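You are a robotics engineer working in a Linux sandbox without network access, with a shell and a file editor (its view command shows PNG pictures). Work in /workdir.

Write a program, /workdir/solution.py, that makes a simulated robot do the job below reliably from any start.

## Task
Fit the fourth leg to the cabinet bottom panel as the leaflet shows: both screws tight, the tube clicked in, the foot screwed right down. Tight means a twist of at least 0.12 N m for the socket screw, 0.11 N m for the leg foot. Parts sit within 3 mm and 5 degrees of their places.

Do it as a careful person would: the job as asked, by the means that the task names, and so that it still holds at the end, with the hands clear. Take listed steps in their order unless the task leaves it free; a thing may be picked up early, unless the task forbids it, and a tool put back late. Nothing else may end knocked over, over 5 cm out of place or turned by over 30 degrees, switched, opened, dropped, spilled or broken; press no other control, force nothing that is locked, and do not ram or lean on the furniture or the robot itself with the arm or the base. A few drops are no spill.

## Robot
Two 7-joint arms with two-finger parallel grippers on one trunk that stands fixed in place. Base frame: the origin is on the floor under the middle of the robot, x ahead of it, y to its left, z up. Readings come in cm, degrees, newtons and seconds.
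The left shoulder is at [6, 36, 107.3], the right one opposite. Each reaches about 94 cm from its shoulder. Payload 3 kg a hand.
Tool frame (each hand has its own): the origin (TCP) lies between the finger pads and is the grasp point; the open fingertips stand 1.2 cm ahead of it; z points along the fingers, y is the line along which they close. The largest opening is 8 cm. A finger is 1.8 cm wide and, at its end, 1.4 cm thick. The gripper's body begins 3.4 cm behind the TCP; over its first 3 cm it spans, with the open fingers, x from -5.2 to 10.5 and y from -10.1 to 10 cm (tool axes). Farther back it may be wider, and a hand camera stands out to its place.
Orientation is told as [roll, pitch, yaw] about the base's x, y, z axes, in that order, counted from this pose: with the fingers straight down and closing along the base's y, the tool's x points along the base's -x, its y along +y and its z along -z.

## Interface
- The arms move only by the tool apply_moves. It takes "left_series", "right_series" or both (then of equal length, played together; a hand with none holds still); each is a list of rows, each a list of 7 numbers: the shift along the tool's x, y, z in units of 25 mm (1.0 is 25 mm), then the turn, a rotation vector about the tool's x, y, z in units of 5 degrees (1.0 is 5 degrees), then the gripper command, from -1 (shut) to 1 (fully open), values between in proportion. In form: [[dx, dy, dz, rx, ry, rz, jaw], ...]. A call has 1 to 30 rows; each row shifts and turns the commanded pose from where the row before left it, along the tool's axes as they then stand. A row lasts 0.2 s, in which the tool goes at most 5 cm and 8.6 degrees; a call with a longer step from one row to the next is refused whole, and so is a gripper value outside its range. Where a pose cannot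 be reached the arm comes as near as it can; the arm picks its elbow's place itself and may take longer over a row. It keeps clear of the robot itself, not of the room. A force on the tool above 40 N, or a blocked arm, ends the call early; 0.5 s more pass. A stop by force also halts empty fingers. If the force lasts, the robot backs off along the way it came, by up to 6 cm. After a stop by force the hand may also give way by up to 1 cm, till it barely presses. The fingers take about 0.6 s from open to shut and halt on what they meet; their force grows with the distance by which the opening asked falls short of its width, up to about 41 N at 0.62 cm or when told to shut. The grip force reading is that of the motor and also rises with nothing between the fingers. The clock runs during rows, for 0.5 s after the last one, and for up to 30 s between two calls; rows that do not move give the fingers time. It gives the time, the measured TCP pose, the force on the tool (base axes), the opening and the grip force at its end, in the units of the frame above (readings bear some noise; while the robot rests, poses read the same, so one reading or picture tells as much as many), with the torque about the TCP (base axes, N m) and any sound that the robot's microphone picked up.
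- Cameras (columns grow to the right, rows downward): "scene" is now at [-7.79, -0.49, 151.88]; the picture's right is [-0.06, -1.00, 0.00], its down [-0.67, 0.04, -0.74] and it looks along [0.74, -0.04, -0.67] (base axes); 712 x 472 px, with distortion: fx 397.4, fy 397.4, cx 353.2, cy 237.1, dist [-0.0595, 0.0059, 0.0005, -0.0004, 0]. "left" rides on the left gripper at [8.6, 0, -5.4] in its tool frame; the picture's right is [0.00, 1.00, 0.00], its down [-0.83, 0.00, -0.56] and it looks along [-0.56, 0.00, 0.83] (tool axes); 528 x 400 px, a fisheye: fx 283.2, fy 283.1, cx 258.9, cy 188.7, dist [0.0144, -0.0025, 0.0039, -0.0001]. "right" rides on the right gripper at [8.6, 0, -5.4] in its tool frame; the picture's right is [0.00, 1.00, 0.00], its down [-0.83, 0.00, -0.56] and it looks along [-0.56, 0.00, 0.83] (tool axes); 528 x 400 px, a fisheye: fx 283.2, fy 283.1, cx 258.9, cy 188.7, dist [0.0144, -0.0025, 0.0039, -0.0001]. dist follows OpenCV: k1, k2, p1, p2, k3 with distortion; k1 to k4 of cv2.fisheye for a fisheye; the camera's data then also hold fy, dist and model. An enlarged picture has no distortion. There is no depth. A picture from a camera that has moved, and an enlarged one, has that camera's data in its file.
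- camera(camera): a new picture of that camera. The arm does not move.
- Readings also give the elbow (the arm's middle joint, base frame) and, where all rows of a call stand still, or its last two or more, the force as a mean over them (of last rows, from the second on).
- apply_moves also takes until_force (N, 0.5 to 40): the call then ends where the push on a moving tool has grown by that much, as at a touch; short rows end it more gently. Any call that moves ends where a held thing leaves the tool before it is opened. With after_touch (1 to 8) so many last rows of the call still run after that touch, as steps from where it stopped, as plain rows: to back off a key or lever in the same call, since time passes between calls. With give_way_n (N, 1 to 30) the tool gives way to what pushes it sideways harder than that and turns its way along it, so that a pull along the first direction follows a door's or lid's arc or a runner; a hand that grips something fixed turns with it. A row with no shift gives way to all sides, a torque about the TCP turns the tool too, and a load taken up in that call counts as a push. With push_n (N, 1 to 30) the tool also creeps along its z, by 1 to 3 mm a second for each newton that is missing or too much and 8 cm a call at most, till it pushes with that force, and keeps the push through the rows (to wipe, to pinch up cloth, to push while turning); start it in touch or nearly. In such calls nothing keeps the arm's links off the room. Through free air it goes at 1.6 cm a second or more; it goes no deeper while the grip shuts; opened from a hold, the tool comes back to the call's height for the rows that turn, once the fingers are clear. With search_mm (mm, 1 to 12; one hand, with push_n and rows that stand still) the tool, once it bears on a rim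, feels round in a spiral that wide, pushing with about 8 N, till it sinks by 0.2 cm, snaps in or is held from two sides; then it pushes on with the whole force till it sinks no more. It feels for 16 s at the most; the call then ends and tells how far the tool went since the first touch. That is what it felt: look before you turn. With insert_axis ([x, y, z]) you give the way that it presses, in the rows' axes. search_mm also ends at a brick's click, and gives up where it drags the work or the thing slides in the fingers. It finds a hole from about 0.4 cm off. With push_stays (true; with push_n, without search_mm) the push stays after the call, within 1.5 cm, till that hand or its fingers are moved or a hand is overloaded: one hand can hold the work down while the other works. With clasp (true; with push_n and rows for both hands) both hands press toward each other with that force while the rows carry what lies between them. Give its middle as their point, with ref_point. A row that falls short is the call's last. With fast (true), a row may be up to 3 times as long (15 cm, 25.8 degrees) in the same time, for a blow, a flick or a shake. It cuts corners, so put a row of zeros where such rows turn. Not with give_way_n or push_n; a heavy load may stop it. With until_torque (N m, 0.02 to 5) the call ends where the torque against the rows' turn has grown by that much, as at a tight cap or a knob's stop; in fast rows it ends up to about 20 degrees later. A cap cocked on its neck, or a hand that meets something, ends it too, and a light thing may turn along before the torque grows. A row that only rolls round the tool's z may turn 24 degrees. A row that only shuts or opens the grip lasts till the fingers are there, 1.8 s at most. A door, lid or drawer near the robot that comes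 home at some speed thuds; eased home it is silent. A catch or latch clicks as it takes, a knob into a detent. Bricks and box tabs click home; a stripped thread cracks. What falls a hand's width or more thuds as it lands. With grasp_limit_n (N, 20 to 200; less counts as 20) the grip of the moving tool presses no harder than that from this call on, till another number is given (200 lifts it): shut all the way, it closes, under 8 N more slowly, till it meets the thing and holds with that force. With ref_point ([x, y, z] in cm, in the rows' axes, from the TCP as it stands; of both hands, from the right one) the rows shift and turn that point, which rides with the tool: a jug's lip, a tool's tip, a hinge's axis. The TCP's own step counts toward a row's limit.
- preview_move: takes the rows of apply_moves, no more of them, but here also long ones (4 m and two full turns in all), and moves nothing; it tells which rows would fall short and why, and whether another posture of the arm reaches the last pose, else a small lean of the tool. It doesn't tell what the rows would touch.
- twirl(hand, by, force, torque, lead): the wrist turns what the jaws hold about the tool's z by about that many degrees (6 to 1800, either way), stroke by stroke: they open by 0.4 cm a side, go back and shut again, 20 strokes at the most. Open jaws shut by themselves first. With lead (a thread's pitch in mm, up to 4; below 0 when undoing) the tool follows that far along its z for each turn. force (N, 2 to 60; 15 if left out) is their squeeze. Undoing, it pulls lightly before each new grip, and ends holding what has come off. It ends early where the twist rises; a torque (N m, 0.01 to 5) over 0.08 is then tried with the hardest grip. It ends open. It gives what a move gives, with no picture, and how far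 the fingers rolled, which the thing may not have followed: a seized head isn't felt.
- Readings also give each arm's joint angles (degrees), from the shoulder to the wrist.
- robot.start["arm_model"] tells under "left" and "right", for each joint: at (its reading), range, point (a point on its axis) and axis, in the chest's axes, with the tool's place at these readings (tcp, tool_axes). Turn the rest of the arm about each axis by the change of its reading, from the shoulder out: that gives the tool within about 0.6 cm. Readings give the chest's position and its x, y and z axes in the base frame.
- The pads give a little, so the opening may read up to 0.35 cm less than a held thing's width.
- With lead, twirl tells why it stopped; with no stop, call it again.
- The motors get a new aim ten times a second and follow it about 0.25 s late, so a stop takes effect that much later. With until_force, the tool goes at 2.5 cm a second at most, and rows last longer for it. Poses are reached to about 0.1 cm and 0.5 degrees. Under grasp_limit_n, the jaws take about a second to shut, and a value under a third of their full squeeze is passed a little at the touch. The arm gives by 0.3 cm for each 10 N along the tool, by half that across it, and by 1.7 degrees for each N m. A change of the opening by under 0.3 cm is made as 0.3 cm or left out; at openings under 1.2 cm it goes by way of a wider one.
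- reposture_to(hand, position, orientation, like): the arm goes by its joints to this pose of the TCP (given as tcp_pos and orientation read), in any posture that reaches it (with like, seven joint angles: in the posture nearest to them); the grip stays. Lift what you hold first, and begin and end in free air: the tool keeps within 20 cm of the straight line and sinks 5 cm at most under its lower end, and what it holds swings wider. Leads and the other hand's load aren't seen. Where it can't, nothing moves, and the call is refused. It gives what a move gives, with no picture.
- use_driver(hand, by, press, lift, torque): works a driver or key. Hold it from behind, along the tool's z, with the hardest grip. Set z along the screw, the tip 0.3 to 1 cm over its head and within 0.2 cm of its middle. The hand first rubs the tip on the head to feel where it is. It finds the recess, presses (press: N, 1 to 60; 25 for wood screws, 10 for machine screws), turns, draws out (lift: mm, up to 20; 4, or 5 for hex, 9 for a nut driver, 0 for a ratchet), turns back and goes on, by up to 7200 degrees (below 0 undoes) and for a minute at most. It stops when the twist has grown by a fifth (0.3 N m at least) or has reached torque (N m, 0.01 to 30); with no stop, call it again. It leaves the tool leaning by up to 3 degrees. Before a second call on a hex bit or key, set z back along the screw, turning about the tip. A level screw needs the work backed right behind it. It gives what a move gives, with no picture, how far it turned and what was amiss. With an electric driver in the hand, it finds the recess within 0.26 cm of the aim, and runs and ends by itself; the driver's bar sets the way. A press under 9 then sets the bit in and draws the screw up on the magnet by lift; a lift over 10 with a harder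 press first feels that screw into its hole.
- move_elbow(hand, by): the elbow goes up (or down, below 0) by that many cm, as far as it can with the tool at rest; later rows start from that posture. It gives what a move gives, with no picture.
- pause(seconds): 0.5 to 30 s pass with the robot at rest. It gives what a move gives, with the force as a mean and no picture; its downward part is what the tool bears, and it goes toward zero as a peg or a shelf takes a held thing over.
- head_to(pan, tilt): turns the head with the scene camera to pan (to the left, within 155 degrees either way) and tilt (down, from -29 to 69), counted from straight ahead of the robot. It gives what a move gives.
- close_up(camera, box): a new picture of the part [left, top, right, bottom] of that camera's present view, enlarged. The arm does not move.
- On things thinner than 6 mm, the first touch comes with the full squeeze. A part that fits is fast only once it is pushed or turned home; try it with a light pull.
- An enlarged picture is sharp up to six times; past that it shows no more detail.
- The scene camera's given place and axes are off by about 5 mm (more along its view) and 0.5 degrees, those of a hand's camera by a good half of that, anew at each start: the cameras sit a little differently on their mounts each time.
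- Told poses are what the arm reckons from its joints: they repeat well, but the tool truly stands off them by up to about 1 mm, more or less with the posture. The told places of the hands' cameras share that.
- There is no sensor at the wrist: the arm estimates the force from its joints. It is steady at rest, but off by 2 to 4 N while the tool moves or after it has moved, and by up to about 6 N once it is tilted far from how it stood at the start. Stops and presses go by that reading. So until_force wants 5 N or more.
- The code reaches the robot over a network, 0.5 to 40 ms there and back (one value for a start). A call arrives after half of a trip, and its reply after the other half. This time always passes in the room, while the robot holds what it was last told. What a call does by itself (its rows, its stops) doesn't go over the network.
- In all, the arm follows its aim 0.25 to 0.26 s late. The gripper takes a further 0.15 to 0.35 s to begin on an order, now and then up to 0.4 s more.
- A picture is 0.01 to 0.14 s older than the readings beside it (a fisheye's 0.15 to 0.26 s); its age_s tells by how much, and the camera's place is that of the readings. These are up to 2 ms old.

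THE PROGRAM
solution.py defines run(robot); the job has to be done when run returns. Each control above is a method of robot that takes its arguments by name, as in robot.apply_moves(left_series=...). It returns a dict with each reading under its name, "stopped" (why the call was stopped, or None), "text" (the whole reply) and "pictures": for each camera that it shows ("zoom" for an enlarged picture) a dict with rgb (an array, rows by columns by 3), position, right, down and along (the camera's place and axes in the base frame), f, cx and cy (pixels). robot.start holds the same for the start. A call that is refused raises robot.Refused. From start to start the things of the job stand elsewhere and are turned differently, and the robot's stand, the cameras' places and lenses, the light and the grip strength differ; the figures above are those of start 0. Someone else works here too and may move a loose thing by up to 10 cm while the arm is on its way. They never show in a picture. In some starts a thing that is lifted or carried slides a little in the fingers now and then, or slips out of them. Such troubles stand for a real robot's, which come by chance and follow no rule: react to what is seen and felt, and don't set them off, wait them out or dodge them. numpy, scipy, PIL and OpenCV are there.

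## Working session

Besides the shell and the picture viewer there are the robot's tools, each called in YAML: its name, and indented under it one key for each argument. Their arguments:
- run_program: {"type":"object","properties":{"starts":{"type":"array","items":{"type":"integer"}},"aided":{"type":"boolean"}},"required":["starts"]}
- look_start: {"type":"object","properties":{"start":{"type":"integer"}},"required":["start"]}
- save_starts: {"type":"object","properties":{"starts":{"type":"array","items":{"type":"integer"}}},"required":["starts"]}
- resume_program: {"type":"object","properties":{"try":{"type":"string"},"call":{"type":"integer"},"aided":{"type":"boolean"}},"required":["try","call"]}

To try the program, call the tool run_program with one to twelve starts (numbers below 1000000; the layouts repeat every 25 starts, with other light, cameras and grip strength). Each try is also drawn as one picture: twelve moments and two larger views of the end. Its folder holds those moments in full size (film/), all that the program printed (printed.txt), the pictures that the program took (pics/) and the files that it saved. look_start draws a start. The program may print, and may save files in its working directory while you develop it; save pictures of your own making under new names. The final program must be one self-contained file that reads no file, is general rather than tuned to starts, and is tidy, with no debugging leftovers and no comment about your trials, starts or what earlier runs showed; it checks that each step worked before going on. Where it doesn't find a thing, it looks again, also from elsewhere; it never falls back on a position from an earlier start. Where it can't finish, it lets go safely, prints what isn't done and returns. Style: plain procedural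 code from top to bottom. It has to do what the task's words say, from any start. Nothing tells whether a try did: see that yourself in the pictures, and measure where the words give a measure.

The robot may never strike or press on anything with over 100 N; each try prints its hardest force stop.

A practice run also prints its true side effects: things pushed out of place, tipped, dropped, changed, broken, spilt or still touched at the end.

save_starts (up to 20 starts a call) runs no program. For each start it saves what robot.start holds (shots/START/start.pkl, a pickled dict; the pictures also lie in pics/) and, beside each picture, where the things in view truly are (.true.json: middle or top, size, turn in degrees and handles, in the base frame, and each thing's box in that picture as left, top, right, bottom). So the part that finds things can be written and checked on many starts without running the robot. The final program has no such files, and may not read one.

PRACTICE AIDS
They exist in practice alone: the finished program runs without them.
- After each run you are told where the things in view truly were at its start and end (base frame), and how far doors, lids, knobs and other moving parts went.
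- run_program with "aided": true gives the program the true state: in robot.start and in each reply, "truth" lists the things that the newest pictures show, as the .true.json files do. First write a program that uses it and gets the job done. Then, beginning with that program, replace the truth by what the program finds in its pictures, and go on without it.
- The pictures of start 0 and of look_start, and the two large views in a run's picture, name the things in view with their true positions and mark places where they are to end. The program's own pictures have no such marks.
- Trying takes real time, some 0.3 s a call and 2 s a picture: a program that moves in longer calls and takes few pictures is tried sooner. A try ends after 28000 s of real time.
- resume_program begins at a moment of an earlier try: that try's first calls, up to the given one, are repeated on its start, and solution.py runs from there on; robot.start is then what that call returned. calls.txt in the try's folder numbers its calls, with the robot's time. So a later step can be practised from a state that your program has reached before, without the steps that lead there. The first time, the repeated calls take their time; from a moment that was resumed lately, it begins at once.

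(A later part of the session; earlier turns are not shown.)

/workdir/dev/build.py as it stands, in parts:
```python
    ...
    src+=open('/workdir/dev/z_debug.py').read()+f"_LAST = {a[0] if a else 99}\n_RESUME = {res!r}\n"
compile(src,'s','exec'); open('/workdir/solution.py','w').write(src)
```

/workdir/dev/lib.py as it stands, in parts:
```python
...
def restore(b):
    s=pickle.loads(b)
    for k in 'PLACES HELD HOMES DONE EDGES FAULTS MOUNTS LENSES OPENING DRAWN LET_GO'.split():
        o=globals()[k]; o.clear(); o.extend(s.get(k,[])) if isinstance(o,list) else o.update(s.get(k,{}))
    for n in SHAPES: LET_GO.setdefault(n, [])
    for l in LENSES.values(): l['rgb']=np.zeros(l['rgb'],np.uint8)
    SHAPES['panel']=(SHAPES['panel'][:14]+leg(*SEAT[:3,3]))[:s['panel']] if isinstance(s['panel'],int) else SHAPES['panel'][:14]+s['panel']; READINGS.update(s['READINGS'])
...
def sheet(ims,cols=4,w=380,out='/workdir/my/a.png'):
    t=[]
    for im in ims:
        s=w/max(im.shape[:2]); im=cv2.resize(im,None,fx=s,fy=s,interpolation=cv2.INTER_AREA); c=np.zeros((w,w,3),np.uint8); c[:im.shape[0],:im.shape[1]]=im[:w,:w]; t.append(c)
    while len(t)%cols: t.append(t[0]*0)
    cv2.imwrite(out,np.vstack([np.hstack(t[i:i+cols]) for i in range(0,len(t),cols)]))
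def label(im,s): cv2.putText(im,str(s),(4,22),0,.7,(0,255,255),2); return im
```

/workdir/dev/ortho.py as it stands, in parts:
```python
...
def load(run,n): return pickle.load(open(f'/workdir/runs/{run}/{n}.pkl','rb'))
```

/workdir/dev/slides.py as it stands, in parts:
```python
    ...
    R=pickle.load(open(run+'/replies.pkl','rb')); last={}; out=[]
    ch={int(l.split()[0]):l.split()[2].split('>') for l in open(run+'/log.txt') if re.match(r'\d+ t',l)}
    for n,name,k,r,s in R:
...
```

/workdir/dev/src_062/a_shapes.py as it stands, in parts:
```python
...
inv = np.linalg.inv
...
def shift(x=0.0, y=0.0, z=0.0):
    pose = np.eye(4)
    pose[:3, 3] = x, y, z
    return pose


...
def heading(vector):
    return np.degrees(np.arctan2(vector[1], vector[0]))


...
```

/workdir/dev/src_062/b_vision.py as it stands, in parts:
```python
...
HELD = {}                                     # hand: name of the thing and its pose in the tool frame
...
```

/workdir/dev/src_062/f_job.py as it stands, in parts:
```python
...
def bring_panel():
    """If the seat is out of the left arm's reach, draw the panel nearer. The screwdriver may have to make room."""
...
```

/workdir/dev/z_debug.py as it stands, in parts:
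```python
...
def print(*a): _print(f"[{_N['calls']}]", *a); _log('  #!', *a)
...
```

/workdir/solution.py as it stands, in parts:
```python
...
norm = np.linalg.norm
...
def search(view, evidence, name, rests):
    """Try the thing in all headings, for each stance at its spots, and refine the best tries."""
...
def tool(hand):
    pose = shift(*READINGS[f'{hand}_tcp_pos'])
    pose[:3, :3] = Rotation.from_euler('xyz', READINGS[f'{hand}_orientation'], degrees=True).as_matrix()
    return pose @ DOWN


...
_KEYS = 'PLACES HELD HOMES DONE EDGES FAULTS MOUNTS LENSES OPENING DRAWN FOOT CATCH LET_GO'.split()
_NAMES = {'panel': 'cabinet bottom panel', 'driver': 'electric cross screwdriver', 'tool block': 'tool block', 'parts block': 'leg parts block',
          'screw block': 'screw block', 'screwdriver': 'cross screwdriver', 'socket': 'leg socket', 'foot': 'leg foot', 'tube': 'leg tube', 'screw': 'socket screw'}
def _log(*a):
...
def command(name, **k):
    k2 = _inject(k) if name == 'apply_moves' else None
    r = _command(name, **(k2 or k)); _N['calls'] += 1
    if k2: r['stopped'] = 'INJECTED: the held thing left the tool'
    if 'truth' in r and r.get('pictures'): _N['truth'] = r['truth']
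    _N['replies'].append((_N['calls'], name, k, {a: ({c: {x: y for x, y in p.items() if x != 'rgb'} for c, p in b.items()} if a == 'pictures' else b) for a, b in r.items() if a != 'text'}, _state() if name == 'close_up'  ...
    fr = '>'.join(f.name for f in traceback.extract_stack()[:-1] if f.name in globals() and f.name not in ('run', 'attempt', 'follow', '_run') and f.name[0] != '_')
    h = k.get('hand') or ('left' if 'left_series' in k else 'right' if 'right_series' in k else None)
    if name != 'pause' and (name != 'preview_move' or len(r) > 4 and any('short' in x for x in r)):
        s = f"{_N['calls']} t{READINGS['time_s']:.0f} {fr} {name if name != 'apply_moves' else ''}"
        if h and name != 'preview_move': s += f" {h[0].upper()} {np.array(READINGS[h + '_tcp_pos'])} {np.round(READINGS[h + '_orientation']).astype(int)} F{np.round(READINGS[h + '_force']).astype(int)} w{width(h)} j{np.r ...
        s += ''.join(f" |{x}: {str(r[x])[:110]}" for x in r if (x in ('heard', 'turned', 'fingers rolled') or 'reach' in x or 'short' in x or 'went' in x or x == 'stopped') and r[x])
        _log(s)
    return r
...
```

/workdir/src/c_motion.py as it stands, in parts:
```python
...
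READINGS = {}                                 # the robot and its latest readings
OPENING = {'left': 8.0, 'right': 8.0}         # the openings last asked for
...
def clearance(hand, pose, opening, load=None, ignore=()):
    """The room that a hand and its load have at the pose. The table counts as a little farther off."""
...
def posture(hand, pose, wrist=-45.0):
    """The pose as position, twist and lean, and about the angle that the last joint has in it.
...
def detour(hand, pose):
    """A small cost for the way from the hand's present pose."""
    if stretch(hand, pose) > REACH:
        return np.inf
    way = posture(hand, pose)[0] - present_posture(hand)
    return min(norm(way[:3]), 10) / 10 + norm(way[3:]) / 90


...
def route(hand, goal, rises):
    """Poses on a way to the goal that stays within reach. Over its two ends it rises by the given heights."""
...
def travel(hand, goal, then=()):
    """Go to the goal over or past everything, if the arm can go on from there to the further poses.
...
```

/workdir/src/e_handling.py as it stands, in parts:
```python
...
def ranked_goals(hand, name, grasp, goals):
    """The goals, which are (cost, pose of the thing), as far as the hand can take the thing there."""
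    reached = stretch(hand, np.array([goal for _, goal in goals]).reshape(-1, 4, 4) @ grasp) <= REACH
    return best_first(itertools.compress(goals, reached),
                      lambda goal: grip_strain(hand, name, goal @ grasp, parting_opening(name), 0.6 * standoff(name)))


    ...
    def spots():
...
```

```bash
cd /workdir; cat > /tmp/w.py <<'E'
exec(open('/workdir/dev/lib.py').read())
R=pickle.load(open('/workdir/runs/066_start1002/replies.pkl','rb'))
restore(open('/workdir/runs/066_start1002/state_11_1.pkl','rb').read())
class Stop(Exception): pass
G={}
def carry(name,spots): G['g']=spots(); raise Stop
try: bring_panel()
except Stop: pass
goals=G['g']; print(len(goals), [(round(c,1),g[:2,3].round()) for c,g in sorted(goals,key=lambda x:x[0])[:8]])
S=[x for x in R if x[4] and x[0]>21][0]
restore(S[4]); READINGS.update(R[20][3]); OPENING['left']=0
hand='left'; name,in_hand=HELD[hand]
gs = [(cost + detour(hand, goal @ inv(in_hand)), goal) for cost, goal in goals]
def within_reach(h,p): print('   preview'); return False
for c,goal in itertools.islice(ranked_goals(hand,name,inv(in_hand),gs),8):
    pose=goal@inv(in_hand)
    print(round(c,1),goal[:3,3],heading(goal[:3,0]),clearance(hand,shift(z=2)@pose,3.3,HELD[hand]),posture(hand,pose))
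    travel(hand,shift(z=2)@pose,then=[pose])
    for rises in ((0,0),(4,4),(10,12),(19,21)):
        print('   ',rises,np.array([clearance(hand,p,3.3,HELD[hand]) for p in route(hand,shift(z=2)@pose,rises)]).round(1))
E
python3 /tmp/w.py
```

```text
143 [(np.float64(1.4), array([ 61., -12.])), (np.float64(1.5), array([ 61., -14.])), (np.float64(1.8), array([ 63., -12.])), (np.float64(2.6), array([ 61., -16.])), (np.float64(2.7), array([ 63., -14.])), (np.float64(3.0), array([ 63., -44.])), (np.float64(3.0), array([ 61., -44.])), (np.float64(3.4), array([65., 54.]))]
5.4 [64.93 53.73 75.45] 171.69620510559906 3.0 (array([ 64.84,  53.74,  75.63,  -8.3 ,   0.  , -25.7 ]), np.float64(-40.433053557758704))
    (0, 0) [ 3.   3.   0.9  0.5  0.   1.2  1.1  0.5 -0.9  0.5  2.7  3. ]
    (4, 4) [ 1.3  3.   3.   2.4  0.5  0.1  2.1  3.   1.6 -1.1  3.   3.   3.   3. ]
    (10, 12) [0.8 3.  3.  3.  3.  3.  3.  3.  3.  3.  2.3 1.9 3.  3.  3.  3.  3.  3. ]
    (19, 21) [1.2 3.  3.  3.  3.  3.  3.  3.  3.  3.  3.  3.  3.  3.  3.  3.  3.  3.  3.  3.  3.  3. ]
5.4 [66.93 53.73 75.45] 171.69620510559906 3.0 (array([ 66.84,  53.74,  75.63,  -8.3 ,   0.  , -25.7 ]), np.float64(-39.43488523314289))
    (0, 0) [ 3.   3.   0.6  0.  -0.5  1.2  1.1  0.4 -0.7  0.5  2.6  3. ]
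    (4, 4) [ 1.3  3.   3.   2.2 -0.1 -0.   1.5  3.   0.7 -0.4  3.   3.   3.   3. ]
    (10, 12) [0.8 3.  3.  3.  3.  3.  3.  3.  3.  3.  2.2 2.  3.  3.  3.  3.  3.  3. ]
    (19, 21) [1.2 3.  3.  3.  3.  3.  3.  3.  3.  3.  3.  3.  3.  3.  3.  3.  3.  3.  3.  3.  3.  3. ]
5.4 [62.93 53.73 75.45] 171.69620510559906 3.0 (array([ 62.84,  53.74,  75.63,  -8.3 ,   0.  , -25.7 ]), np.float64(-41.50144883125404))
    (0, 0) [ 3.   3.   1.4  1.2  0.6  1.2  1.1  0.5 -0.8  0.   2.7  3. ]
    (4, 4) [ 1.3  3.   3.   2.6  1.2  0.7  2.7  3.   2.4 -1.4  2.7  3.   3.   3. ]
    (10, 12) [0.8 3.  3.  3.  3.  3.  3.  3.  3.  3.  2.7 1.9 2.6 3.  3.  3.  3.  3. ]
    (19, 21) [1.2 3.  3.  3.  3.  3.  3.  3.  3.  3.  3.  3.  3.  3.  3.  3.  3.  3.  3.  3.  3.  3. ]
5.4 [68.93 53.73 75.45] 171.69620510559906 3.0 (array([ 68.84,  53.74,  75.63,  -8.3 ,   0.  , -25.7 ]), np.float64(-38.500584226583406))
    (0, 0) [ 3.   3.   0.3 -0.4 -1.1  1.1  0.8 -0.4  0.   0.5  2.6  3. ]
    (4, 4) [ 1.3  3.   3.   2.1 -0.1 -0.3  0.9  2.8 -0.1  0.4  3.   3.   3.   3. ]
    (10, 12) [0.8 3.  3.  3.  3.  3.  3.  3.  3.  3.  2.2 2.2 3.  3.  3.  3.  3.  3. ]
    (19, 21) [1.2 3.  3.  3.  3.  3.  3.  3.  3.  3.  3.  3.  3.  3.  3.  3.  3.  3.  3.  3.  3.  3. ]
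5.4 [70.93 53.73 75.45] 171.69620510559906 3.0 (array([ 70.84,  53.74,  75.63,  -8.3 ,   0.  , -25.7 ]), np.float64(-37.62449273877644))
    (0, 0) [ 3.   3.   0.2 -0.5 -1.1  0.9  0.7 -0.9  0.   0.5  2.5  3. ]
    (4, 4) [ 1.3  3.   3.   2.  -0.1 -0.6  0.5  1.8 -0.9  1.1  3.   3.   3.   3. ]
    (10, 12) [0.8 3.  3.  3.  3.  3.  2.6 3.  3.  2.3 1.7 2.3 3.  3.  3.  3.  3.  3. ]
    (19, 21) [1.2 3.  3.  3.  3.  3.  3.  3.  3.  3.  3.  3.  3.  3.  3.  3.  3.  3.  3.  3.  3.  3. ]
5.4 [72.93 53.73 75.45] 171.69620510559906 3.0 (array([ 72.84,  53.74,  75.63,  -8.3 ,   0.  , -25.7 ]), np.float64(-36.80156745444904))
    (0, 0) [ 3.   2.8  0.  -0.8 -1.1  0.3  0.3 -1.  -0.   0.5  2.5  3. ]
    (4, 4) [ 1.3  3.   3.   1.9 -0.1 -0.6  0.4  0.9 -1.6  1.9  3.   3.   3.   3. ]
    (10, 12) [0.8 3.  3.  3.  3.  3.  2.3 3.  2.9 1.9 1.7 2.4 3.  3.  3.  3.  3.  3. ]
    (19, 21) [1.2 3.  3.  3.  3.  3.  3.  3.  3.  3.  3.  3.  3.  3.  3.  3.  3.  3.  3.  3.  3.  3. ]
5.5 [64.93 55.73 75.45] 171.69620510559906 3.0 (array([ 64.84,  55.74,  75.63,  -8.3 ,   0.  , -25.7 ]), np.float64(-43.0984073074438))
    (0, 0) [ 3.   3.   0.7  0.3  0.2  1.2  1.1  0.2 -0.2  0.5  3.   3. ]
    (4, 4) [1.3 3.  3.  2.2 0.3 0.4 2.9 3.  0.6 0.1 3.  3.  3.  3. ]
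    (10, 12) [0.8 3.  3.  3.  3.  3.  3.  3.  3.  3.  2.1 1.9 3.  3.  3.  3.  3.  3. ]
    (19, 21) [1.2 3.  3.  3.  3.  3.  3.  3.  3.  3.  3.  3.  3.  3.  3.  3.  3.  3.  3.  3.  3.  3. ]
5.5 [66.93 55.73 75.45] 171.69620510559906 3.0 (array([ 66.84,  55.74,  75.63,  -8.3 ,   0.  , -25.7 ]), np.float64(-42.02988045367825))
    (0, 0) [ 3.   3.   0.3 -0.3 -0.6  1.2  1.1 -0.6  0.4  0.5  3.   3. ]
    (4, 4) [ 1.3  3.   3.   2.  -0.1 -0.   2.3  3.  -0.3  0.9  3.   3.   3.   3. ]
    (10, 12) [0.8 3.  3.  3.  3.  3.  3.  3.  3.  3.  2.1 2.1 3.  3.  3.  3.  3.  3. ]
    (19, 21) [1.2 3.  3.  3.  3.  3.  3.  3.  3.  3.  3.  3.  3.  3.  3.  3.  3.  3.  3.  3.  3.  3. ]
```

```bash
cd /workdir; ls runs/065_start1002 runs/065_start1002/film; sed -n 255,300p runs/065_start1002/calls.txt | tr '\n' ';'; echo; ls runs/065_start1002/pics | grep png | tr '\n' ' '; cat runs/065_start1002/pics/$(ls runs/065_start1002/pics | grep json | tail -1)
```

```text
runs/065_start1002:
calls.txt
film
film.png
pics
printed.txt
solution.py

runs/065_start1002/film:
00_0s.png
01_21s.png
02_46s.png
03_80s.png
04_107s.png
05_136s.png
06_172s.png
07_213s.png
08_271s.png
09_401s.png
10_498s.png
11_605s.png
255 378.5 s preview_move;256 381.2 s apply_moves;257 382.1 s apply_moves;258 384.4 s apply_moves;259 386.2 s apply_moves;260 387.4 s apply_moves;261 388.8 s apply_moves;262 388.9 s preview_move;263 392.2 s apply_moves;264 392.2 s preview_move;265 395.2 s apply_moves;266 395.9 s apply_moves;267 396.6 s apply_moves;268 397.3 s apply_moves;269 401.0 s apply_moves;270 421.3 s apply_moves;271 422.1 s apply_moves;272 424.0 s apply_moves;273 425.1 s apply_moves;274 425.2 s preview_move;275 429.4 s apply_moves;276 435.1 s reposture_to;277 435.3 s close_up;278 435.8 s preview_move;279 442.1 s apply_moves;280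 443.1 s pause;281 443.1 s close_up;282 444.4 s pause;283 444.4 s close_up;284 444.9 s preview_move;285 446.8 s apply_moves;286 447.9 s pause;287 447.9 s close_up;288 448.3 s preview_move;289 449.1 s apply_moves;290 450.2 s apply_moves;291 452.1 s apply_moves;292 453.7 s apply_moves;293 454.9 s apply_moves;294 455.4 s preview_move;295 459.6 s apply_moves;296 459.6 s preview_move;297 462.9 s apply_moves;298 462.9 s close_up;299 463.3 s close_up;300 463.7 s preview_move;
000_left.png 000_right.png 000_scene.png 002_scene.png 007_zoom.png 012_zoom.png 018_zoom.png 047_zoom.png 051_zoom.png 056_zoom.png 061_zoom.png 065_zoom.png 073_zoom.png 094_zoom.png 108_zoom.png 113_zoom.png 125_zoom.png 129_zoom.png 140_zoom.png 153_zoom.png 157_zoom.png 171_zoom.png 185_zoom.png 189_zoom.png 205_zoom.png 210_zoom.png 239_zoom.png 243_zoom.png 251_zoom.png 262_zoom.png 269_zoom.png 283_zoom.png 315_zoom.png 319_zoom.png 321_zoom.png 326_zoom.png 337_zoom.png 338_zoom.png 342_zoom.png 347_zoom.png 353_zoom.png 357_zoom.png 360_zoom.png 361_zoom.png 365_zoom.png 369_zoom.png 376_zoom.png 380_zoom.png 383_zoom.png 384_zoom.png 388_zoom.png 392_zoom.png 399_zoom.png 403_zoom.png 406_zoom.png 407_zoom.png 411_zoom.png 415_zoom.png 421_zoom.png 426_zoom.png 440_zoom.png 445_zoom.png {"position": [62.41, -4.48, 89.01], "right": [0.9874, -0.1586, -0.0028], "down": [-0.1103, -0.6997, 0.7059], "along": [-0.114, -0.6966, -0.7083], "f": 406.6, "cx": 284.9, "cy": 355.1, "age_s": 0.201}
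```

View /workdir/runs/065_start1002/film.png

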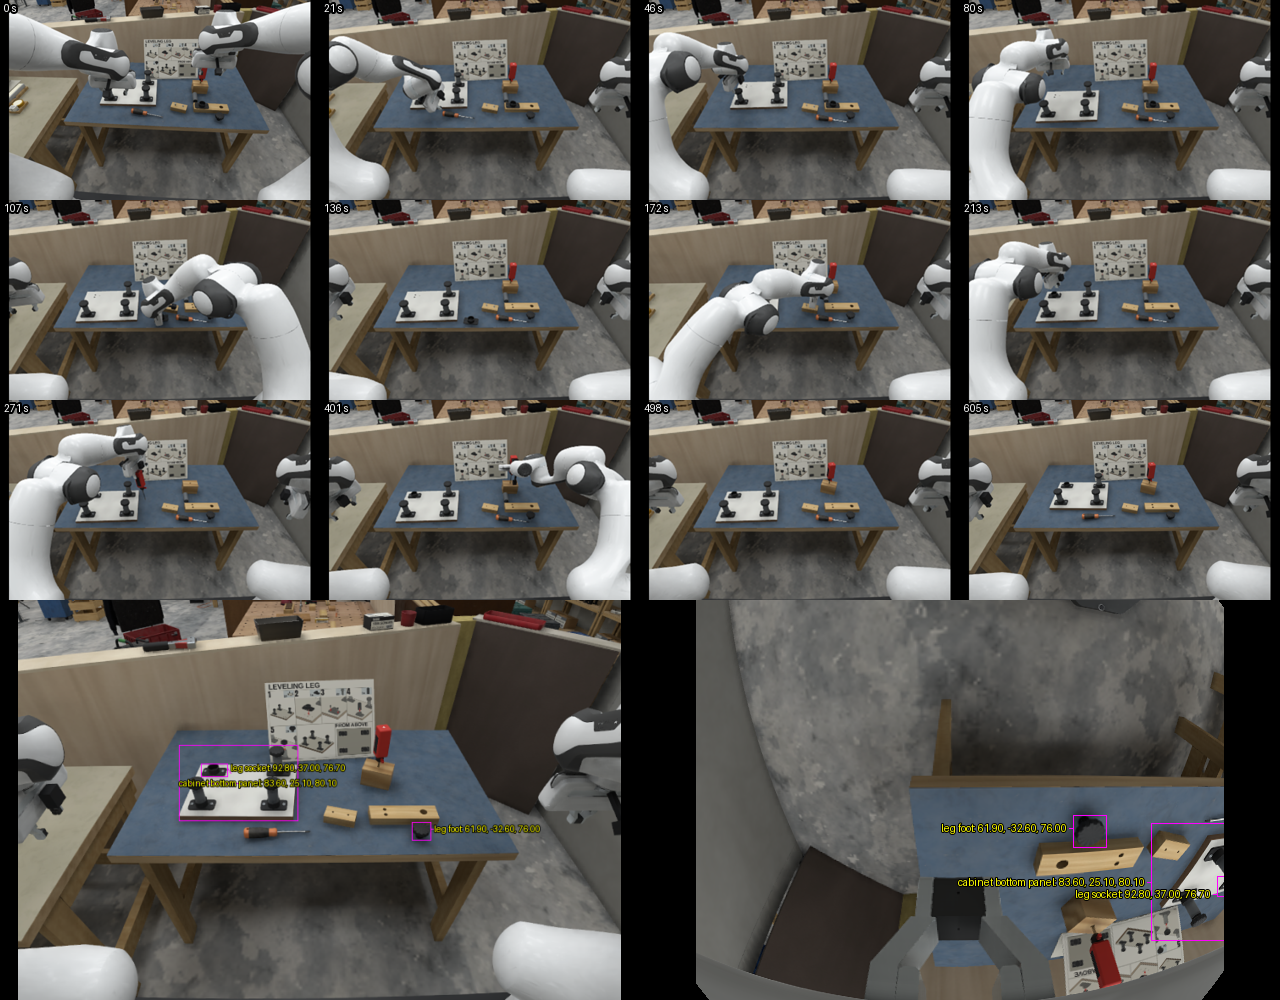

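```bash
cd /workdir; cat > /tmp/w.py <<'E'
import glob,re,collections,pickle,os,numpy as np
np.set_printoptions(precision=1,suppress=True,linewidth=200)
NM={'tube':'leg tube','foot':'leg foot','driver':'electric cross screwdriver'}
runs=[r for r in sorted(glob.glob('/workdir/runs/0[3-6]*_start*')) if os.path.exists(r+'/replies.pkl')]
c=collections.Counter(); n=0
for r in runs:
    sol=open(r+'/solution.py').read()
    L=open(r+'/log.txt').read()
    if 'INJECTED' in L: continue
    full='#STEP find' in L and '#STEP screw the foot' in L
    n+=full
    P=open(r+'/printed.txt').read()
    sl=re.findall(r'\[(\d+)\] Trouble: the (.*?) slipped out of the (\w+)',P)
    if not sl: continue
    R=None
    for call,name,hand in sl:
        c[name]+=1
        if name in NM:
            R=R or {x[0]:x for x in pickle.load(open(r+'/replies.pkl','rb'))}
            call=int(call); x=R[call][3]
            def at(k):
                for j in range(k,k-4,-1):
                    if j in R:
                        t=[t for t in R[j][3].get('truth',[]) if t['name']==NM[name]]
                        if t: return np.array(t[0]['centre']),t[0]['tilt']
                return None,None
            ch=[l.split()[2] for l in L.splitlines() if l.startswith(f'{call} t')][0].split('>')
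            rows=R[call][2].get(hand+'_series',[])
            m=re.search(r'row (\d+)',x['stopped'] or ''); row=int(m.group(1)) if m else 0
            v=np.linalg.norm(rows[max(row-2,0)][:3])*2.5/.2 if rows else 0
            print(r[-12:].replace('_start','/'),name,hand[0],'>'.join(ch[-3:]),f'row {row}/{len(rows)} v{v:.0f}',np.array(x[hand+'_tcp_pos']),'->',*at(call+4))
print(n,c)
E
python3 /tmp/w.py
```

```text
031/117 foot r lift>take>move row 3/3 v7 [ 64.2 -40.1  80.8] -> [ 64.4 -39.7  75.9] 60
044/150 tube r take>lift_off>move row 3/3 v7 [ 88.  -42.   80.4] -> [ 92.9 -40.9  75.7] 90
044/155 tube r pass_to_left>hand_over>travel row 15/17 v18 [76.2  7.9 92.7] -> [84.6  0.9 75.7] 90
044/155 foot l show_load>go_to_any>travel row 5/5 v18 [81.5 32.1 81.8] -> [ 39.4  53.8 100.5] 87
044/157 foot r lift>take>lift_off row 6/6 v5 [ 66.  -19.7  80.9] -> [ 66.2 -18.9  75.9] 60
044/158 tube r take>lift_off>move row 3/3 v7 [ 80.8 -21.3  79.8] -> [ 83.  -19.3  75.7] 90
044/158 foot r lift>take>lift_off row 6/6 v7 [ 66.3 -25.7  81.1] -> [ 65.8 -25.4  75.9] 60
050/155 foot l sight_seat>go_to_any>travel row 5/14 v19 [68.5 51.1 90.8] -> [77.1 52.4 76. ] 180
050/155 foot l survey>park>travel row 9/9 v20 [67.9 53.1 95. ] -> [67.6 48.1 75.9] 60
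050/155 foot l sight_seat>go_to_any>travel row 8/13 v20 [70.1 36.3 90.8] -> [66.4 41.2 75.8] 59
054/170 foot l take>lift_off>move row 3/3 v7 [ 57.  -21.5  80.8] -> [ 58.2 -21.1  76. ] 0
054/170 foot l sight_seat>go_to_any>travel row 5/12 v20 [ 60.7 -15.   90.9] -> [ 70.  -29.    1.9] 60
061/175 foot l show_load>go_to_any>travel row 8/8 v20 [82.  27.  83.2] -> [82.  27.1 77.9] 0
061/176 tube l show_load>go_to_any>travel row 3/3 v15 [77.9 16.  85.1] -> [77.4 14.4 79.6] 0
061/183 tube r pass_to_left>hand_over>travel row 4/30 v17 [ 74.1 -23.9  89.8] -> [ 65.3 -26.3  75.7] 90
062/190 tube l sight_seat>go_to_any>travel row 7/14 v20 [75.3 17.7 93.7] -> [80.3  2.2 75.7] 90
062/190 foot l sight_seat>go_to_any>travel row 16/17 v21 [81.5 35.3 92.4] -> [79.3 28.9 77.9] 0
49 Counter({'screw': 12, 'foot': 11, 'screwdriver': 6, 'tube': 6, 'screw block': 5, 'socket': 4})
```

View /workdir/runs/065_start1001/film.png

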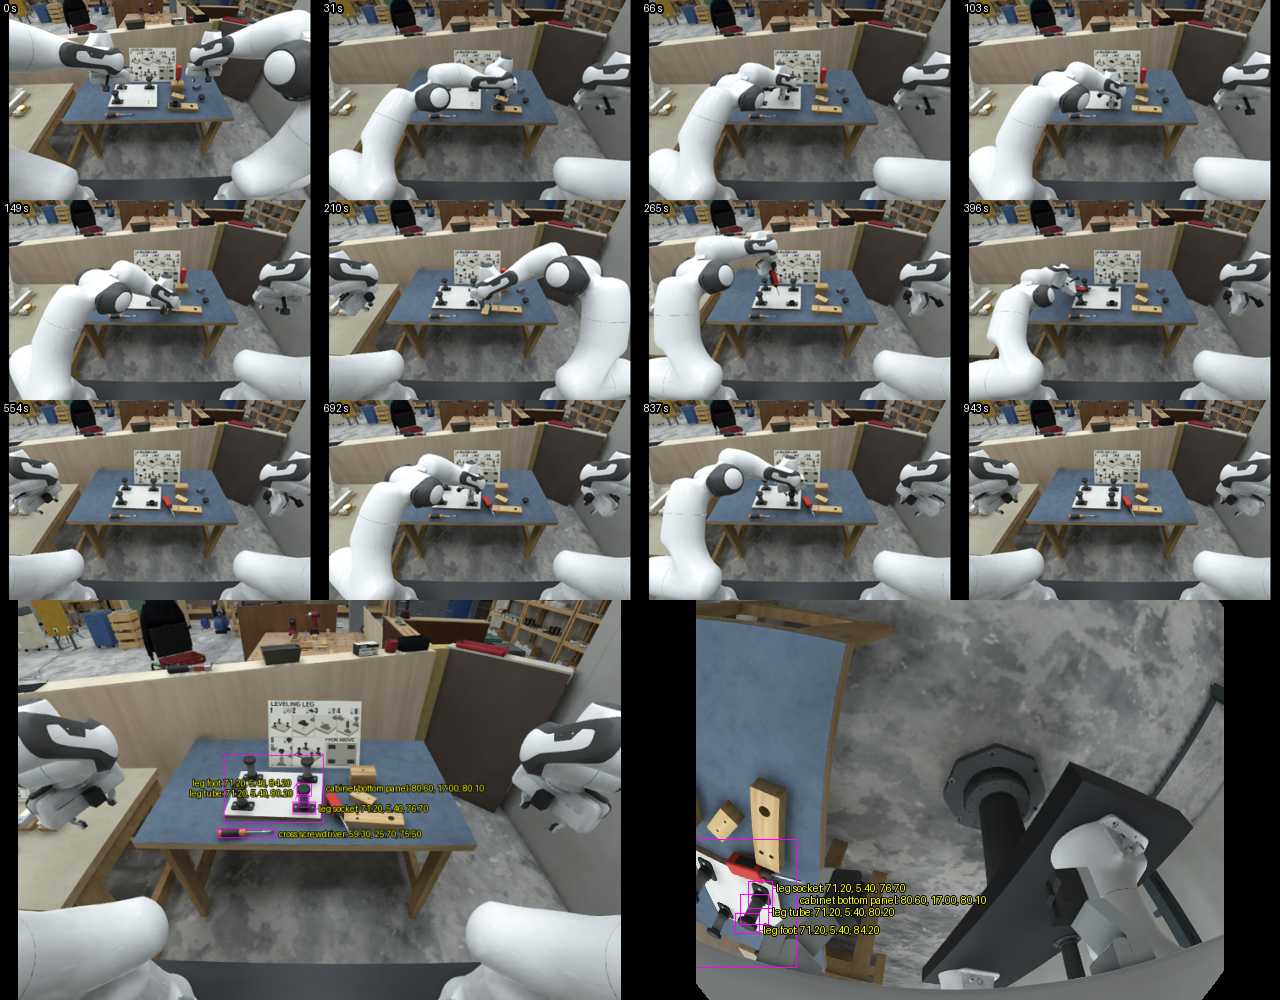

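```bash
cd /workdir; grep -n "use_driver\|reposture" runs/065_start1001/calls.txt | tr '\n' ';'; echo; sed -n 265,420p runs/065_start1001/calls.txt | grep -v "preview\|pause" | sed 's/ s / /; s/apply_moves/m/; s/close_up/LOOK/' | tr '\n' ';'; ls runs/065_start1001/pics | grep png | tr '\n' ' '
```

```text
51:51 55.4 s reposture_to;113:113 137.3 s reposture_to;218:218 265.2 s reposture_to;241:241 312.0 s use_driver;257:257 355.4 s use_driver;334:334 461.6 s reposture_to;428:428 635.8 s reposture_to;458:458 678.5 s reposture_to;517:517 757.9 s reposture_to;
265 366.4 LOOK;267 368.1 m;269 371.4 m;270 371.4 LOOK;272 375.6 m;274 376.6 LOOK;276 387.1 m;277 388.4 m;279 389.4 LOOK;281 390.8 m;282 392.4 m;283 393.2 m;284 393.9 m;285 395.8 m;286 397.6 m;287 398.7 m;288 399.8 m;289 401.5 m;291 404.6 m;292 404.6 LOOK;294 408.4 m;296 409.4 LOOK;298 416.4 m;300 417.5 LOOK;302 419.0 m;303 419.7 m;304 420.6 m;305 421.4 m;306 423.1 m;307 424.7 m;308 426.6 m;309 427.6 m;310 429.3 m;312 432.4 m;313 432.4 LOOK;315 435.9 m;317 437.0 LOOK;319 443.9 m;321 444.9 LOOK;323 446.4 m;324 447.1 m;325 447.8 m;326 448.5 m;327 450.4 m;328 452.0 m;329 453.6 m;330 454.6 m;331 456.3 m;333 459.3 m;334 461.6 reposture_to;335 461.7 LOOK;337 465.9 m;339 467.0 LOOK;341 475.5 m;343 476.5 LOOK;345 478.7 m;346 479.7 m;347 480.4 m;348 482.3 m;349 484.1 m;350 485.3 m;351 487.7 m;353 493.9 m;354 495.0 m;355 495.7 m;356 497.4 m;358 501.1 m;359 502.4 m;360 503.2 m;361 504.9 m;363 508.3 m;364 508.3 LOOK;366 515.6 m;367 516.8 m;368 517.8 m;369 519.5 m;371 523.0 m;372 523.0 LOOK;374 529.9 m;375 531.1 m;376 531.9 m;378 535.9 m;379 537.5 m;380 538.3 m;381 540.0 m;383 544.2 m;384 547.0 m;385 548.1 m;386 549.4 m;388 553.8 m;390 557.8 m;392 558.8 LOOK;394 560.0 LOOK;396 592.1 m;398 593.2 LOOK;400 596.7 m;401 598.6 m;402 600.5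 m;403 602.1 m;404 603.9 m;405 605.6 m;407 608.5 m;408 608.5 LOOK;410 612.4 m;412 613.4 LOOK;414 615.4 LOOK;416 620.7 m;418 621.7 LOOK;420 623.7 m;000_left.png 000_right.png 000_scene.png 002_scene.png 008_zoom.png 013_zoom.png 017_zoom.png 022_zoom.png 027_zoom.png 031_zoom.png 036_zoom.png 048_zoom.png 052_zoom.png 061_zoom.png 066_zoom.png 081_zoom.png 086_zoom.png 098_zoom.png 102_zoom.png 117_zoom.png 139_zoom.png 151_zoom.png 155_zoom.png 170_zoom.png 174_zoom.png 186_zoom.png 191_zoom.png 208_zoom.png 224_zoom.png 228_zoom.png 258_zoom.png 262_zoom.png 270_zoom.png 281_zoom.png 288_zoom.png 302_zoom.png 307_zoom.png 312_zoom.png 317_zoom.png 331_zoom.png 335_zoom.png 340_zoom.png 353_zoom.png 357_zoom.png 362_zoom.png 376_zoom.png 381_zoom.png 385_zoom.png 407_zoom.png 416_zoom.png 437_zoom.png 439_zoom.png 444_zoom.png 454_zoom.png 458_zoom.png 460_zoom.png 465_zoom.png 476_zoom.png 480_zoom.png 482_zoom.png 486_zoom.png 510_zoom.png 514_zoom.png 528_zoom.png 532_zoom.png 544_zoom.png 549_zoom.png 553_zoom.png 571_zoom.png 582_zoom.png 586_zoom.png 
```

```bash
cd /workdir; python3 - <<'E'
exec(open('/workdir/dev/lib.py').read())
ims=[label(cv2.imread(f'/workdir/runs/065_start1001/pics/{n}_zoom.png'),n) for n in (302,307,312,317,335,340,362,376,381,385,407,416)]
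sheet(ims,4,380)
E
ls runs/066_start1001/*.pkl
```

```text
runs/066_start1001/replies.pkl
runs/066_start1001/state_11_1.pkl
runs/066_start1001/state_11_2.pkl
runs/066_start1001/state_140_5.pkl
runs/066_start1001/state_158_6.pkl
runs/066_start1001/state_225_7.pkl
runs/066_start1001/state_257_8.pkl
runs/066_start1001/state_27_3.pkl
runs/066_start1001/state_2_0.pkl
runs/066_start1001/state_322_9.pkl
runs/066_start1001/state_376_10.pkl
runs/066_start1001/state_409_11.pkl
runs/066_start1001/state_409_12.pkl
runs/066_start1001/state_409_13.pkl
runs/066_start1001/state_52_4.pkl
```

View /workdir/my/a.png

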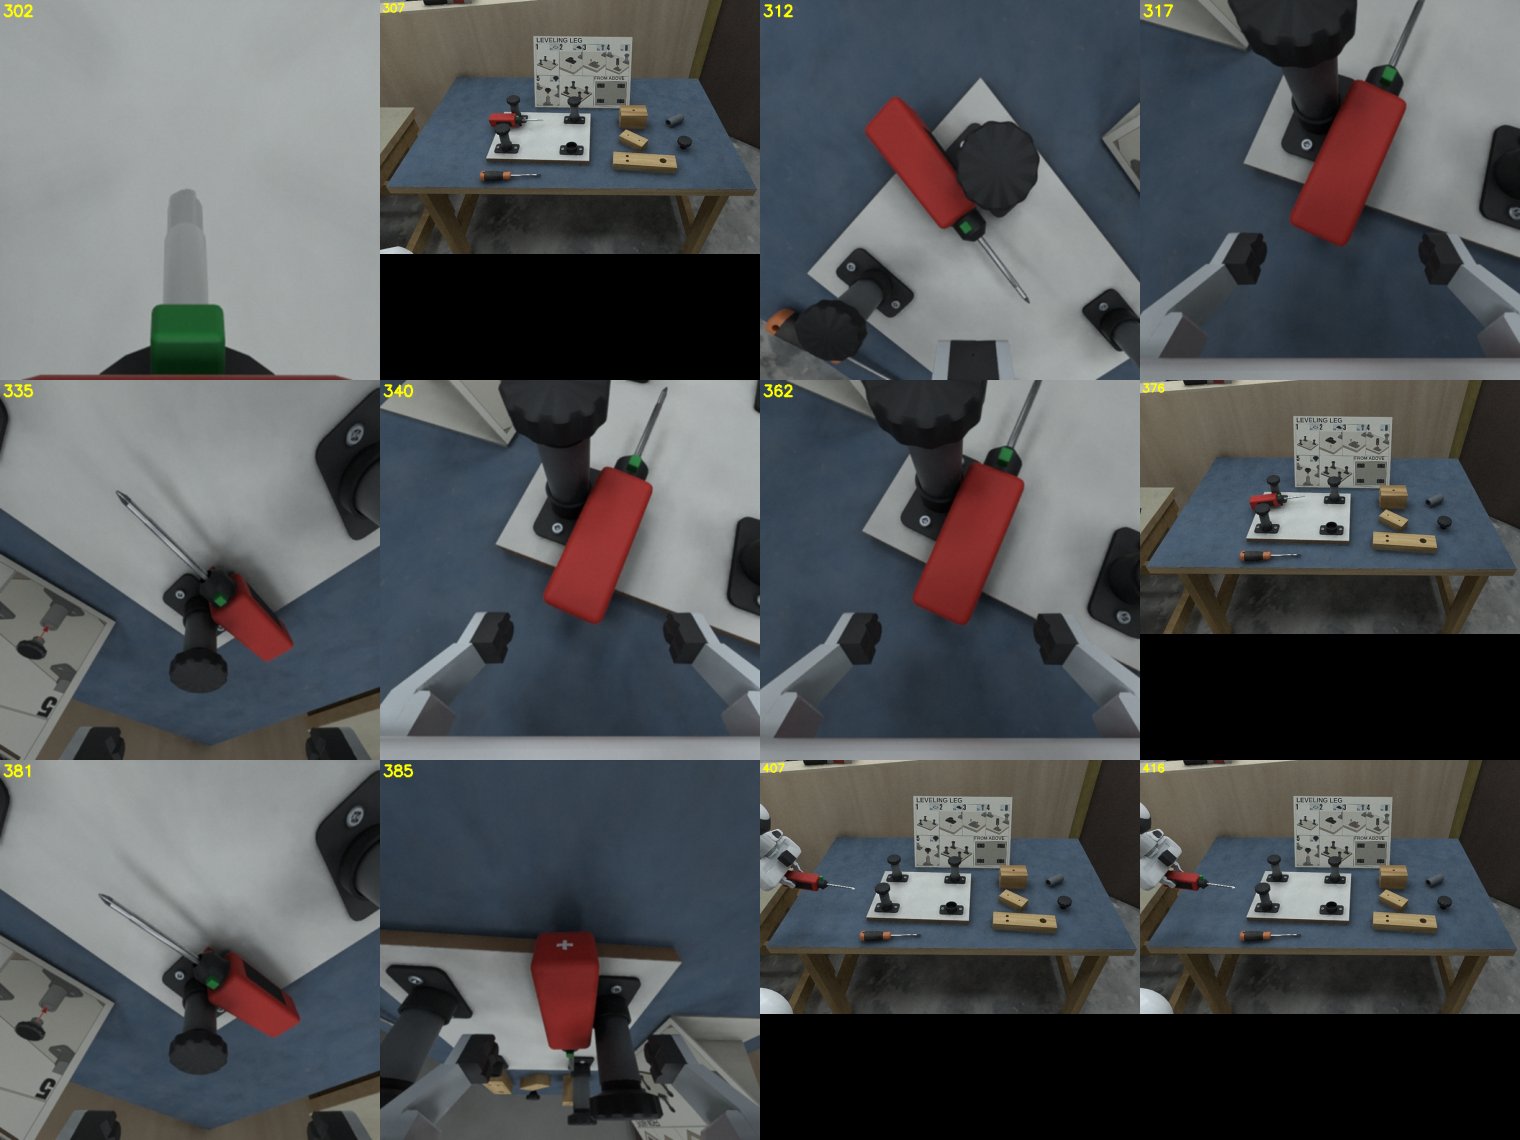

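```bash
cd /workdir; python3 - <<'E'
exec(open('/workdir/dev/lib.py').read())
ims=[label(cv2.imread(f'/workdir/runs/065_start1002/pics/{n}_zoom.png'),n) for n in (205,210,283,315,319,321,326,337)]
sheet(ims,4,380)
E
grep -h "return_driver.*feel_for_hole" runs/06[123]_*/log.txt | cut -c1-220 | head -30; grep -l "STEP put the driver back" runs/06[123]_*/log.txt | wc -l
```

```text
259 t381 return_driver>feel_for_hole  R [ 88.31 -23.74  89.23] [ -1 -62   1] F[ 3 -3 11] w4.18 j[  30 -136   20  114] |the right tool went since the first touch: [-0.65, 0.11, -0.02]
254 t405 return_driver>feel_for_hole  R [ 88.3  -23.52  89.19] [  0 -62   1] F[-3 -4  3] w4.19 j[-42 -22 -24  58] |the right tool went since the first touch: [0.15, 0.64, -0.02]
255 t375 return_driver>feel_for_hole  R [ 88.49 -13.3   89.3 ] [  0 -61   0] F[-2 -3  8] w4.19 j[   4 -110   14  114] |the right tool went since the first touch: [0.0, 0.65, 0.01]
376 t533 return_driver>feel_for_hole  R [ 88.72 -13.81  89.13] [ -1 -62   2] F[1 2 2] w4.18 j[-39   5 -14  37] |stopped: stopped in row 2 (right hand): it sank and bears again, or is held from two sides; the commanded po
291 t414 return_driver>feel_for_hole  R [ 88.53 -13.78  89.4 ] [ -1 -63 -10] F[-1 -1  2] w4.34 j[  11 -109   28  114] |stopped: stopped in row 2 (right hand): it sank and bears again, or is held from two sides; the comma
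241 t354 return_driver>feel_for_hole  R [ 88.69 -18.6   89.22] [  0 -62   0] F[-5 -1  8] w4.19 j[  18 -125   17  115] |the right tool went since the first touch: [0.07, 0.66, 0.01]
26
```

View /workdir/my/a.png

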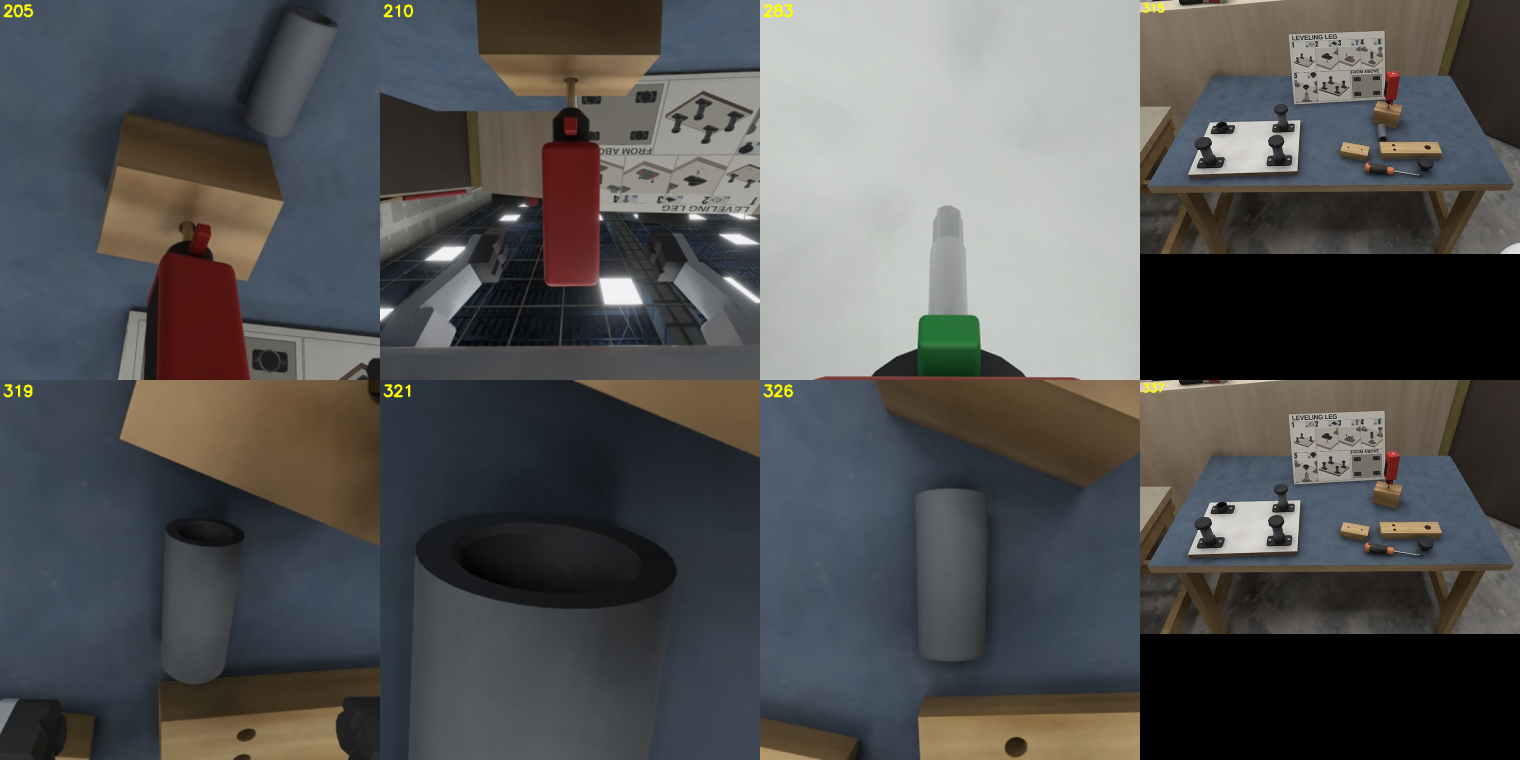

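```bash
cd /workdir; for f in $(grep -l "return_driver.*feel_for_hole" runs/0[56]*/log.txt); do echo $f; grep -B3 -A1 "return_driver.*feel_for_hole" $f | cut -c1-190 | sed 's/stopped in row//; s/the commanded.*//; s/return_driver>//; s/the right tool went since the first touch/went/'; done | head -90
```

```text
runs/054_start173/log.txt
229 t310 go>travel  R [ 88.15 -18.91  98.34] [ -1 -62   1] F[ 0  1 -5] w4.19 j[   5 -108    9  108]
230 t311 settle>move  R [ 88.32 -18.92  96.2 ] [ -1 -62   1] F[ 0 -1 -6] w4.19 j[   5 -111    9  112]
231 t312 move  R [ 88.39 -18.88  95.19] [ -1 -62   1] F[ 2  1 -6] w4.19 j[  10 -115   11  112] |stopped:  6 (right hand): the force on the tool changed by as much
232 t333 feel_for_hole  R [ 87.74 -18.68  89.42] [ -2 -62   2] F[ 0 -4  1] w4.19 j[  18 -128   18  119] |went: [-0.66, 0.12, -0.03]
233 t334 move  R [ 87.71 -18.65  89.41] [ -2 -62   2] F[ 0 -3  9] w4.19 j[  18 -128   18  119]
runs/061_start175/log.txt
256 t356 go>travel  R [ 88.88 -24.01  98.23] [  0 -62   0] F[2 1 2] w4.18 j[   7 -114    7  111]
257 t357 settle>move  R [ 89.02 -23.88  98.29] [  0 -62   0] F[2 1 1] w4.18 j[  10 -113    8  109]
258 t361 move  R [ 89.   -23.88  94.5 ] [  0 -62   0] F[3 0 0] w4.18 j[  29 -125   16  107] |stopped:  14 (right hand): the force on the tool changed by as much a
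259 t381 feel_for_hole  R [ 88.31 -23.74  89.23] [ -1 -62   1] F[ 3 -3 11] w4.18 j[  30 -136   20  114] |went: [-0.65, 0.11, -0.02]
260 t382 move  R [ 88.31 -23.75  89.22] [ -2 -62   1] F[ 3 -2 15] w4.18 j[  32 -136   20  113]
runs/061_start177/log.txt
251 t380 settle>move  R [ 88.27 -24.07  98.  ] [  0 -62   1] F[ 1 -1 -1] w4.19 j[-40 -35 -20  63]
252 t381 settle>move  R [ 88.23 -24.16  98.31] [  0 -62   1] F[ 1 -3 -5] w4.19 j[-40 -35 -20  63]
253 t385 move  R [ 88.14 -24.17  94.58] [  1 -62   1] F[ 0 -2 -3] w4.19 j[-42 -30 -23  62] |stopped:  14 (right hand): the force on the tool changed by as much as
254 t405 feel_for_hole  R [ 88.3  -23.52  89.19] [  0 -62   1] F[-3 -4  3] w4.19 j[-42 -22 -24  58] |went: [0.15, 0.64, -0.02]
255 t406 move  R [ 88.35 -23.51  89.19] [  0 -62   1] F[-1 -2 -4] w4.19 j[-42 -21 -24  58] |stopped:  1 (right hand): the force on the tool changed by as much as 
runs/061_start183/log.txt
252 t351 settle>move  R [ 88.49 -13.96  98.12] [  0 -61  -1] F[ 2 -2  1] w4.19 j[  5 -99  13 102]
253 t351 settle>move  R [ 88.59 -14.09  98.19] [  0 -62   0] F[ 3 -2  0] w4.19 j[   4 -100   12  103]
254 t354 move  R [ 88.53 -13.95  95.11] [  0 -62   0] F[ 1 -1  0] w4.19 j[   3 -105   12  108] |stopped:  13 (right hand): the force on the tool changed by as muc
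255 t375 feel_for_hole  R [ 88.49 -13.3   89.3 ] [  0 -61   0] F[-2 -3  8] w4.19 j[   4 -110   14  114] |went: [0.0, 0.65, 0.01]
256 t376 move  R [ 88.55 -13.3   89.3 ] [  0 -61   0] F[ 1 -2  4] w4.19 j[   4 -110   14  113] |stopped:  1 (right hand): the force on the tool changed by as much
runs/062_start184/log.txt
373 t524 settle>move  R [ 88.67 -13.77  98.03] [ -1 -62   1] F[ 1  2 -1] w4.18 j[-38   0 -10  35]
374 t525 settle>move  R [ 88.7  -13.91  98.21] [ -1 -62   1] F[ 0  2 -2] w4.18 j[-37   0 -10  35]
375 t528 move  R [ 88.79 -13.79  94.53] [  0 -62   1] F[-1  2 -1] w4.18 j[-37   1 -12  36] |stopped:  14 (right hand): the force on the tool changed by as much as
376 t533 feel_for_hole  R [ 88.72 -13.81  89.13] [ -1 -62   2] F[1 2 2] w4.18 j[-39   5 -14  37] |stopped:  2 (right hand): it sank and bears again, or is held fr
377 t534 move  R [ 88.71 -13.8   89.12] [ -2 -62   2] F[0 2 6] w4.18 j[-39   5 -14  37]
runs/062_start190/log.txt
288 t406 settle>move  R [ 88.54 -13.75  98.01] [ -1 -62 -10] F[-2 -1 -2] w4.34 j[ 12 -99  27 104]
289 t406 settle>move  R [ 88.55 -13.85  98.11] [  1 -63 -11] F[-1 -2 -3] w4.34 j[ 12 -99  27 105]
290 t409 move  R [ 88.59 -13.81  94.78] [  0 -63 -10] F[-2  0 -1] w4.34 j[  13 -104   28  108] |stopped:  14 (right hand): the force on the tool changed by as muc
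291 t414 feel_for_hole  R [ 88.53 -13.78  89.4 ] [ -1 -63 -10] F[-1 -1  2] w4.34 j[  11 -109   28  114] |stopped:  2 (right hand): it sank and bears again, or is 
292 t415 move  R [ 88.53 -13.77  89.39] [ -1 -63 -10] F[-2 -1  8] w4.34 j[  11 -110   28  114]
runs/062_start193/log.txt
238 t330 go>travel  R [ 88.41 -19.31  98.18] [  0 -62   0] F[-1  0 -2] w4.19 j[   6 -107   10  107]
239 t330 settle>move  R [ 88.49 -19.3   98.22] [ -2 -62   2] F[-2  0 -2] w4.19 j[   6 -108    9  107]
240 t334 move  R [ 88.59 -19.27  94.54] [ -1 -62   0] F[ 1  1 -2] w4.19 j[  10 -116   12  113] |stopped:  14 (right hand): the force on the tool changed by as muc
241 t354 feel_for_hole  R [ 88.69 -18.6   89.22] [  0 -62   0] F[-5 -1  8] w4.19 j[  18 -125   17  115] |went: [0.07, 0.66, 0.01]
242 t355 move  R [ 88.7  -18.57  89.22] [ -1 -62   0] F[-3 -2  8] w4.19 j[  20 -126   18  114]
```

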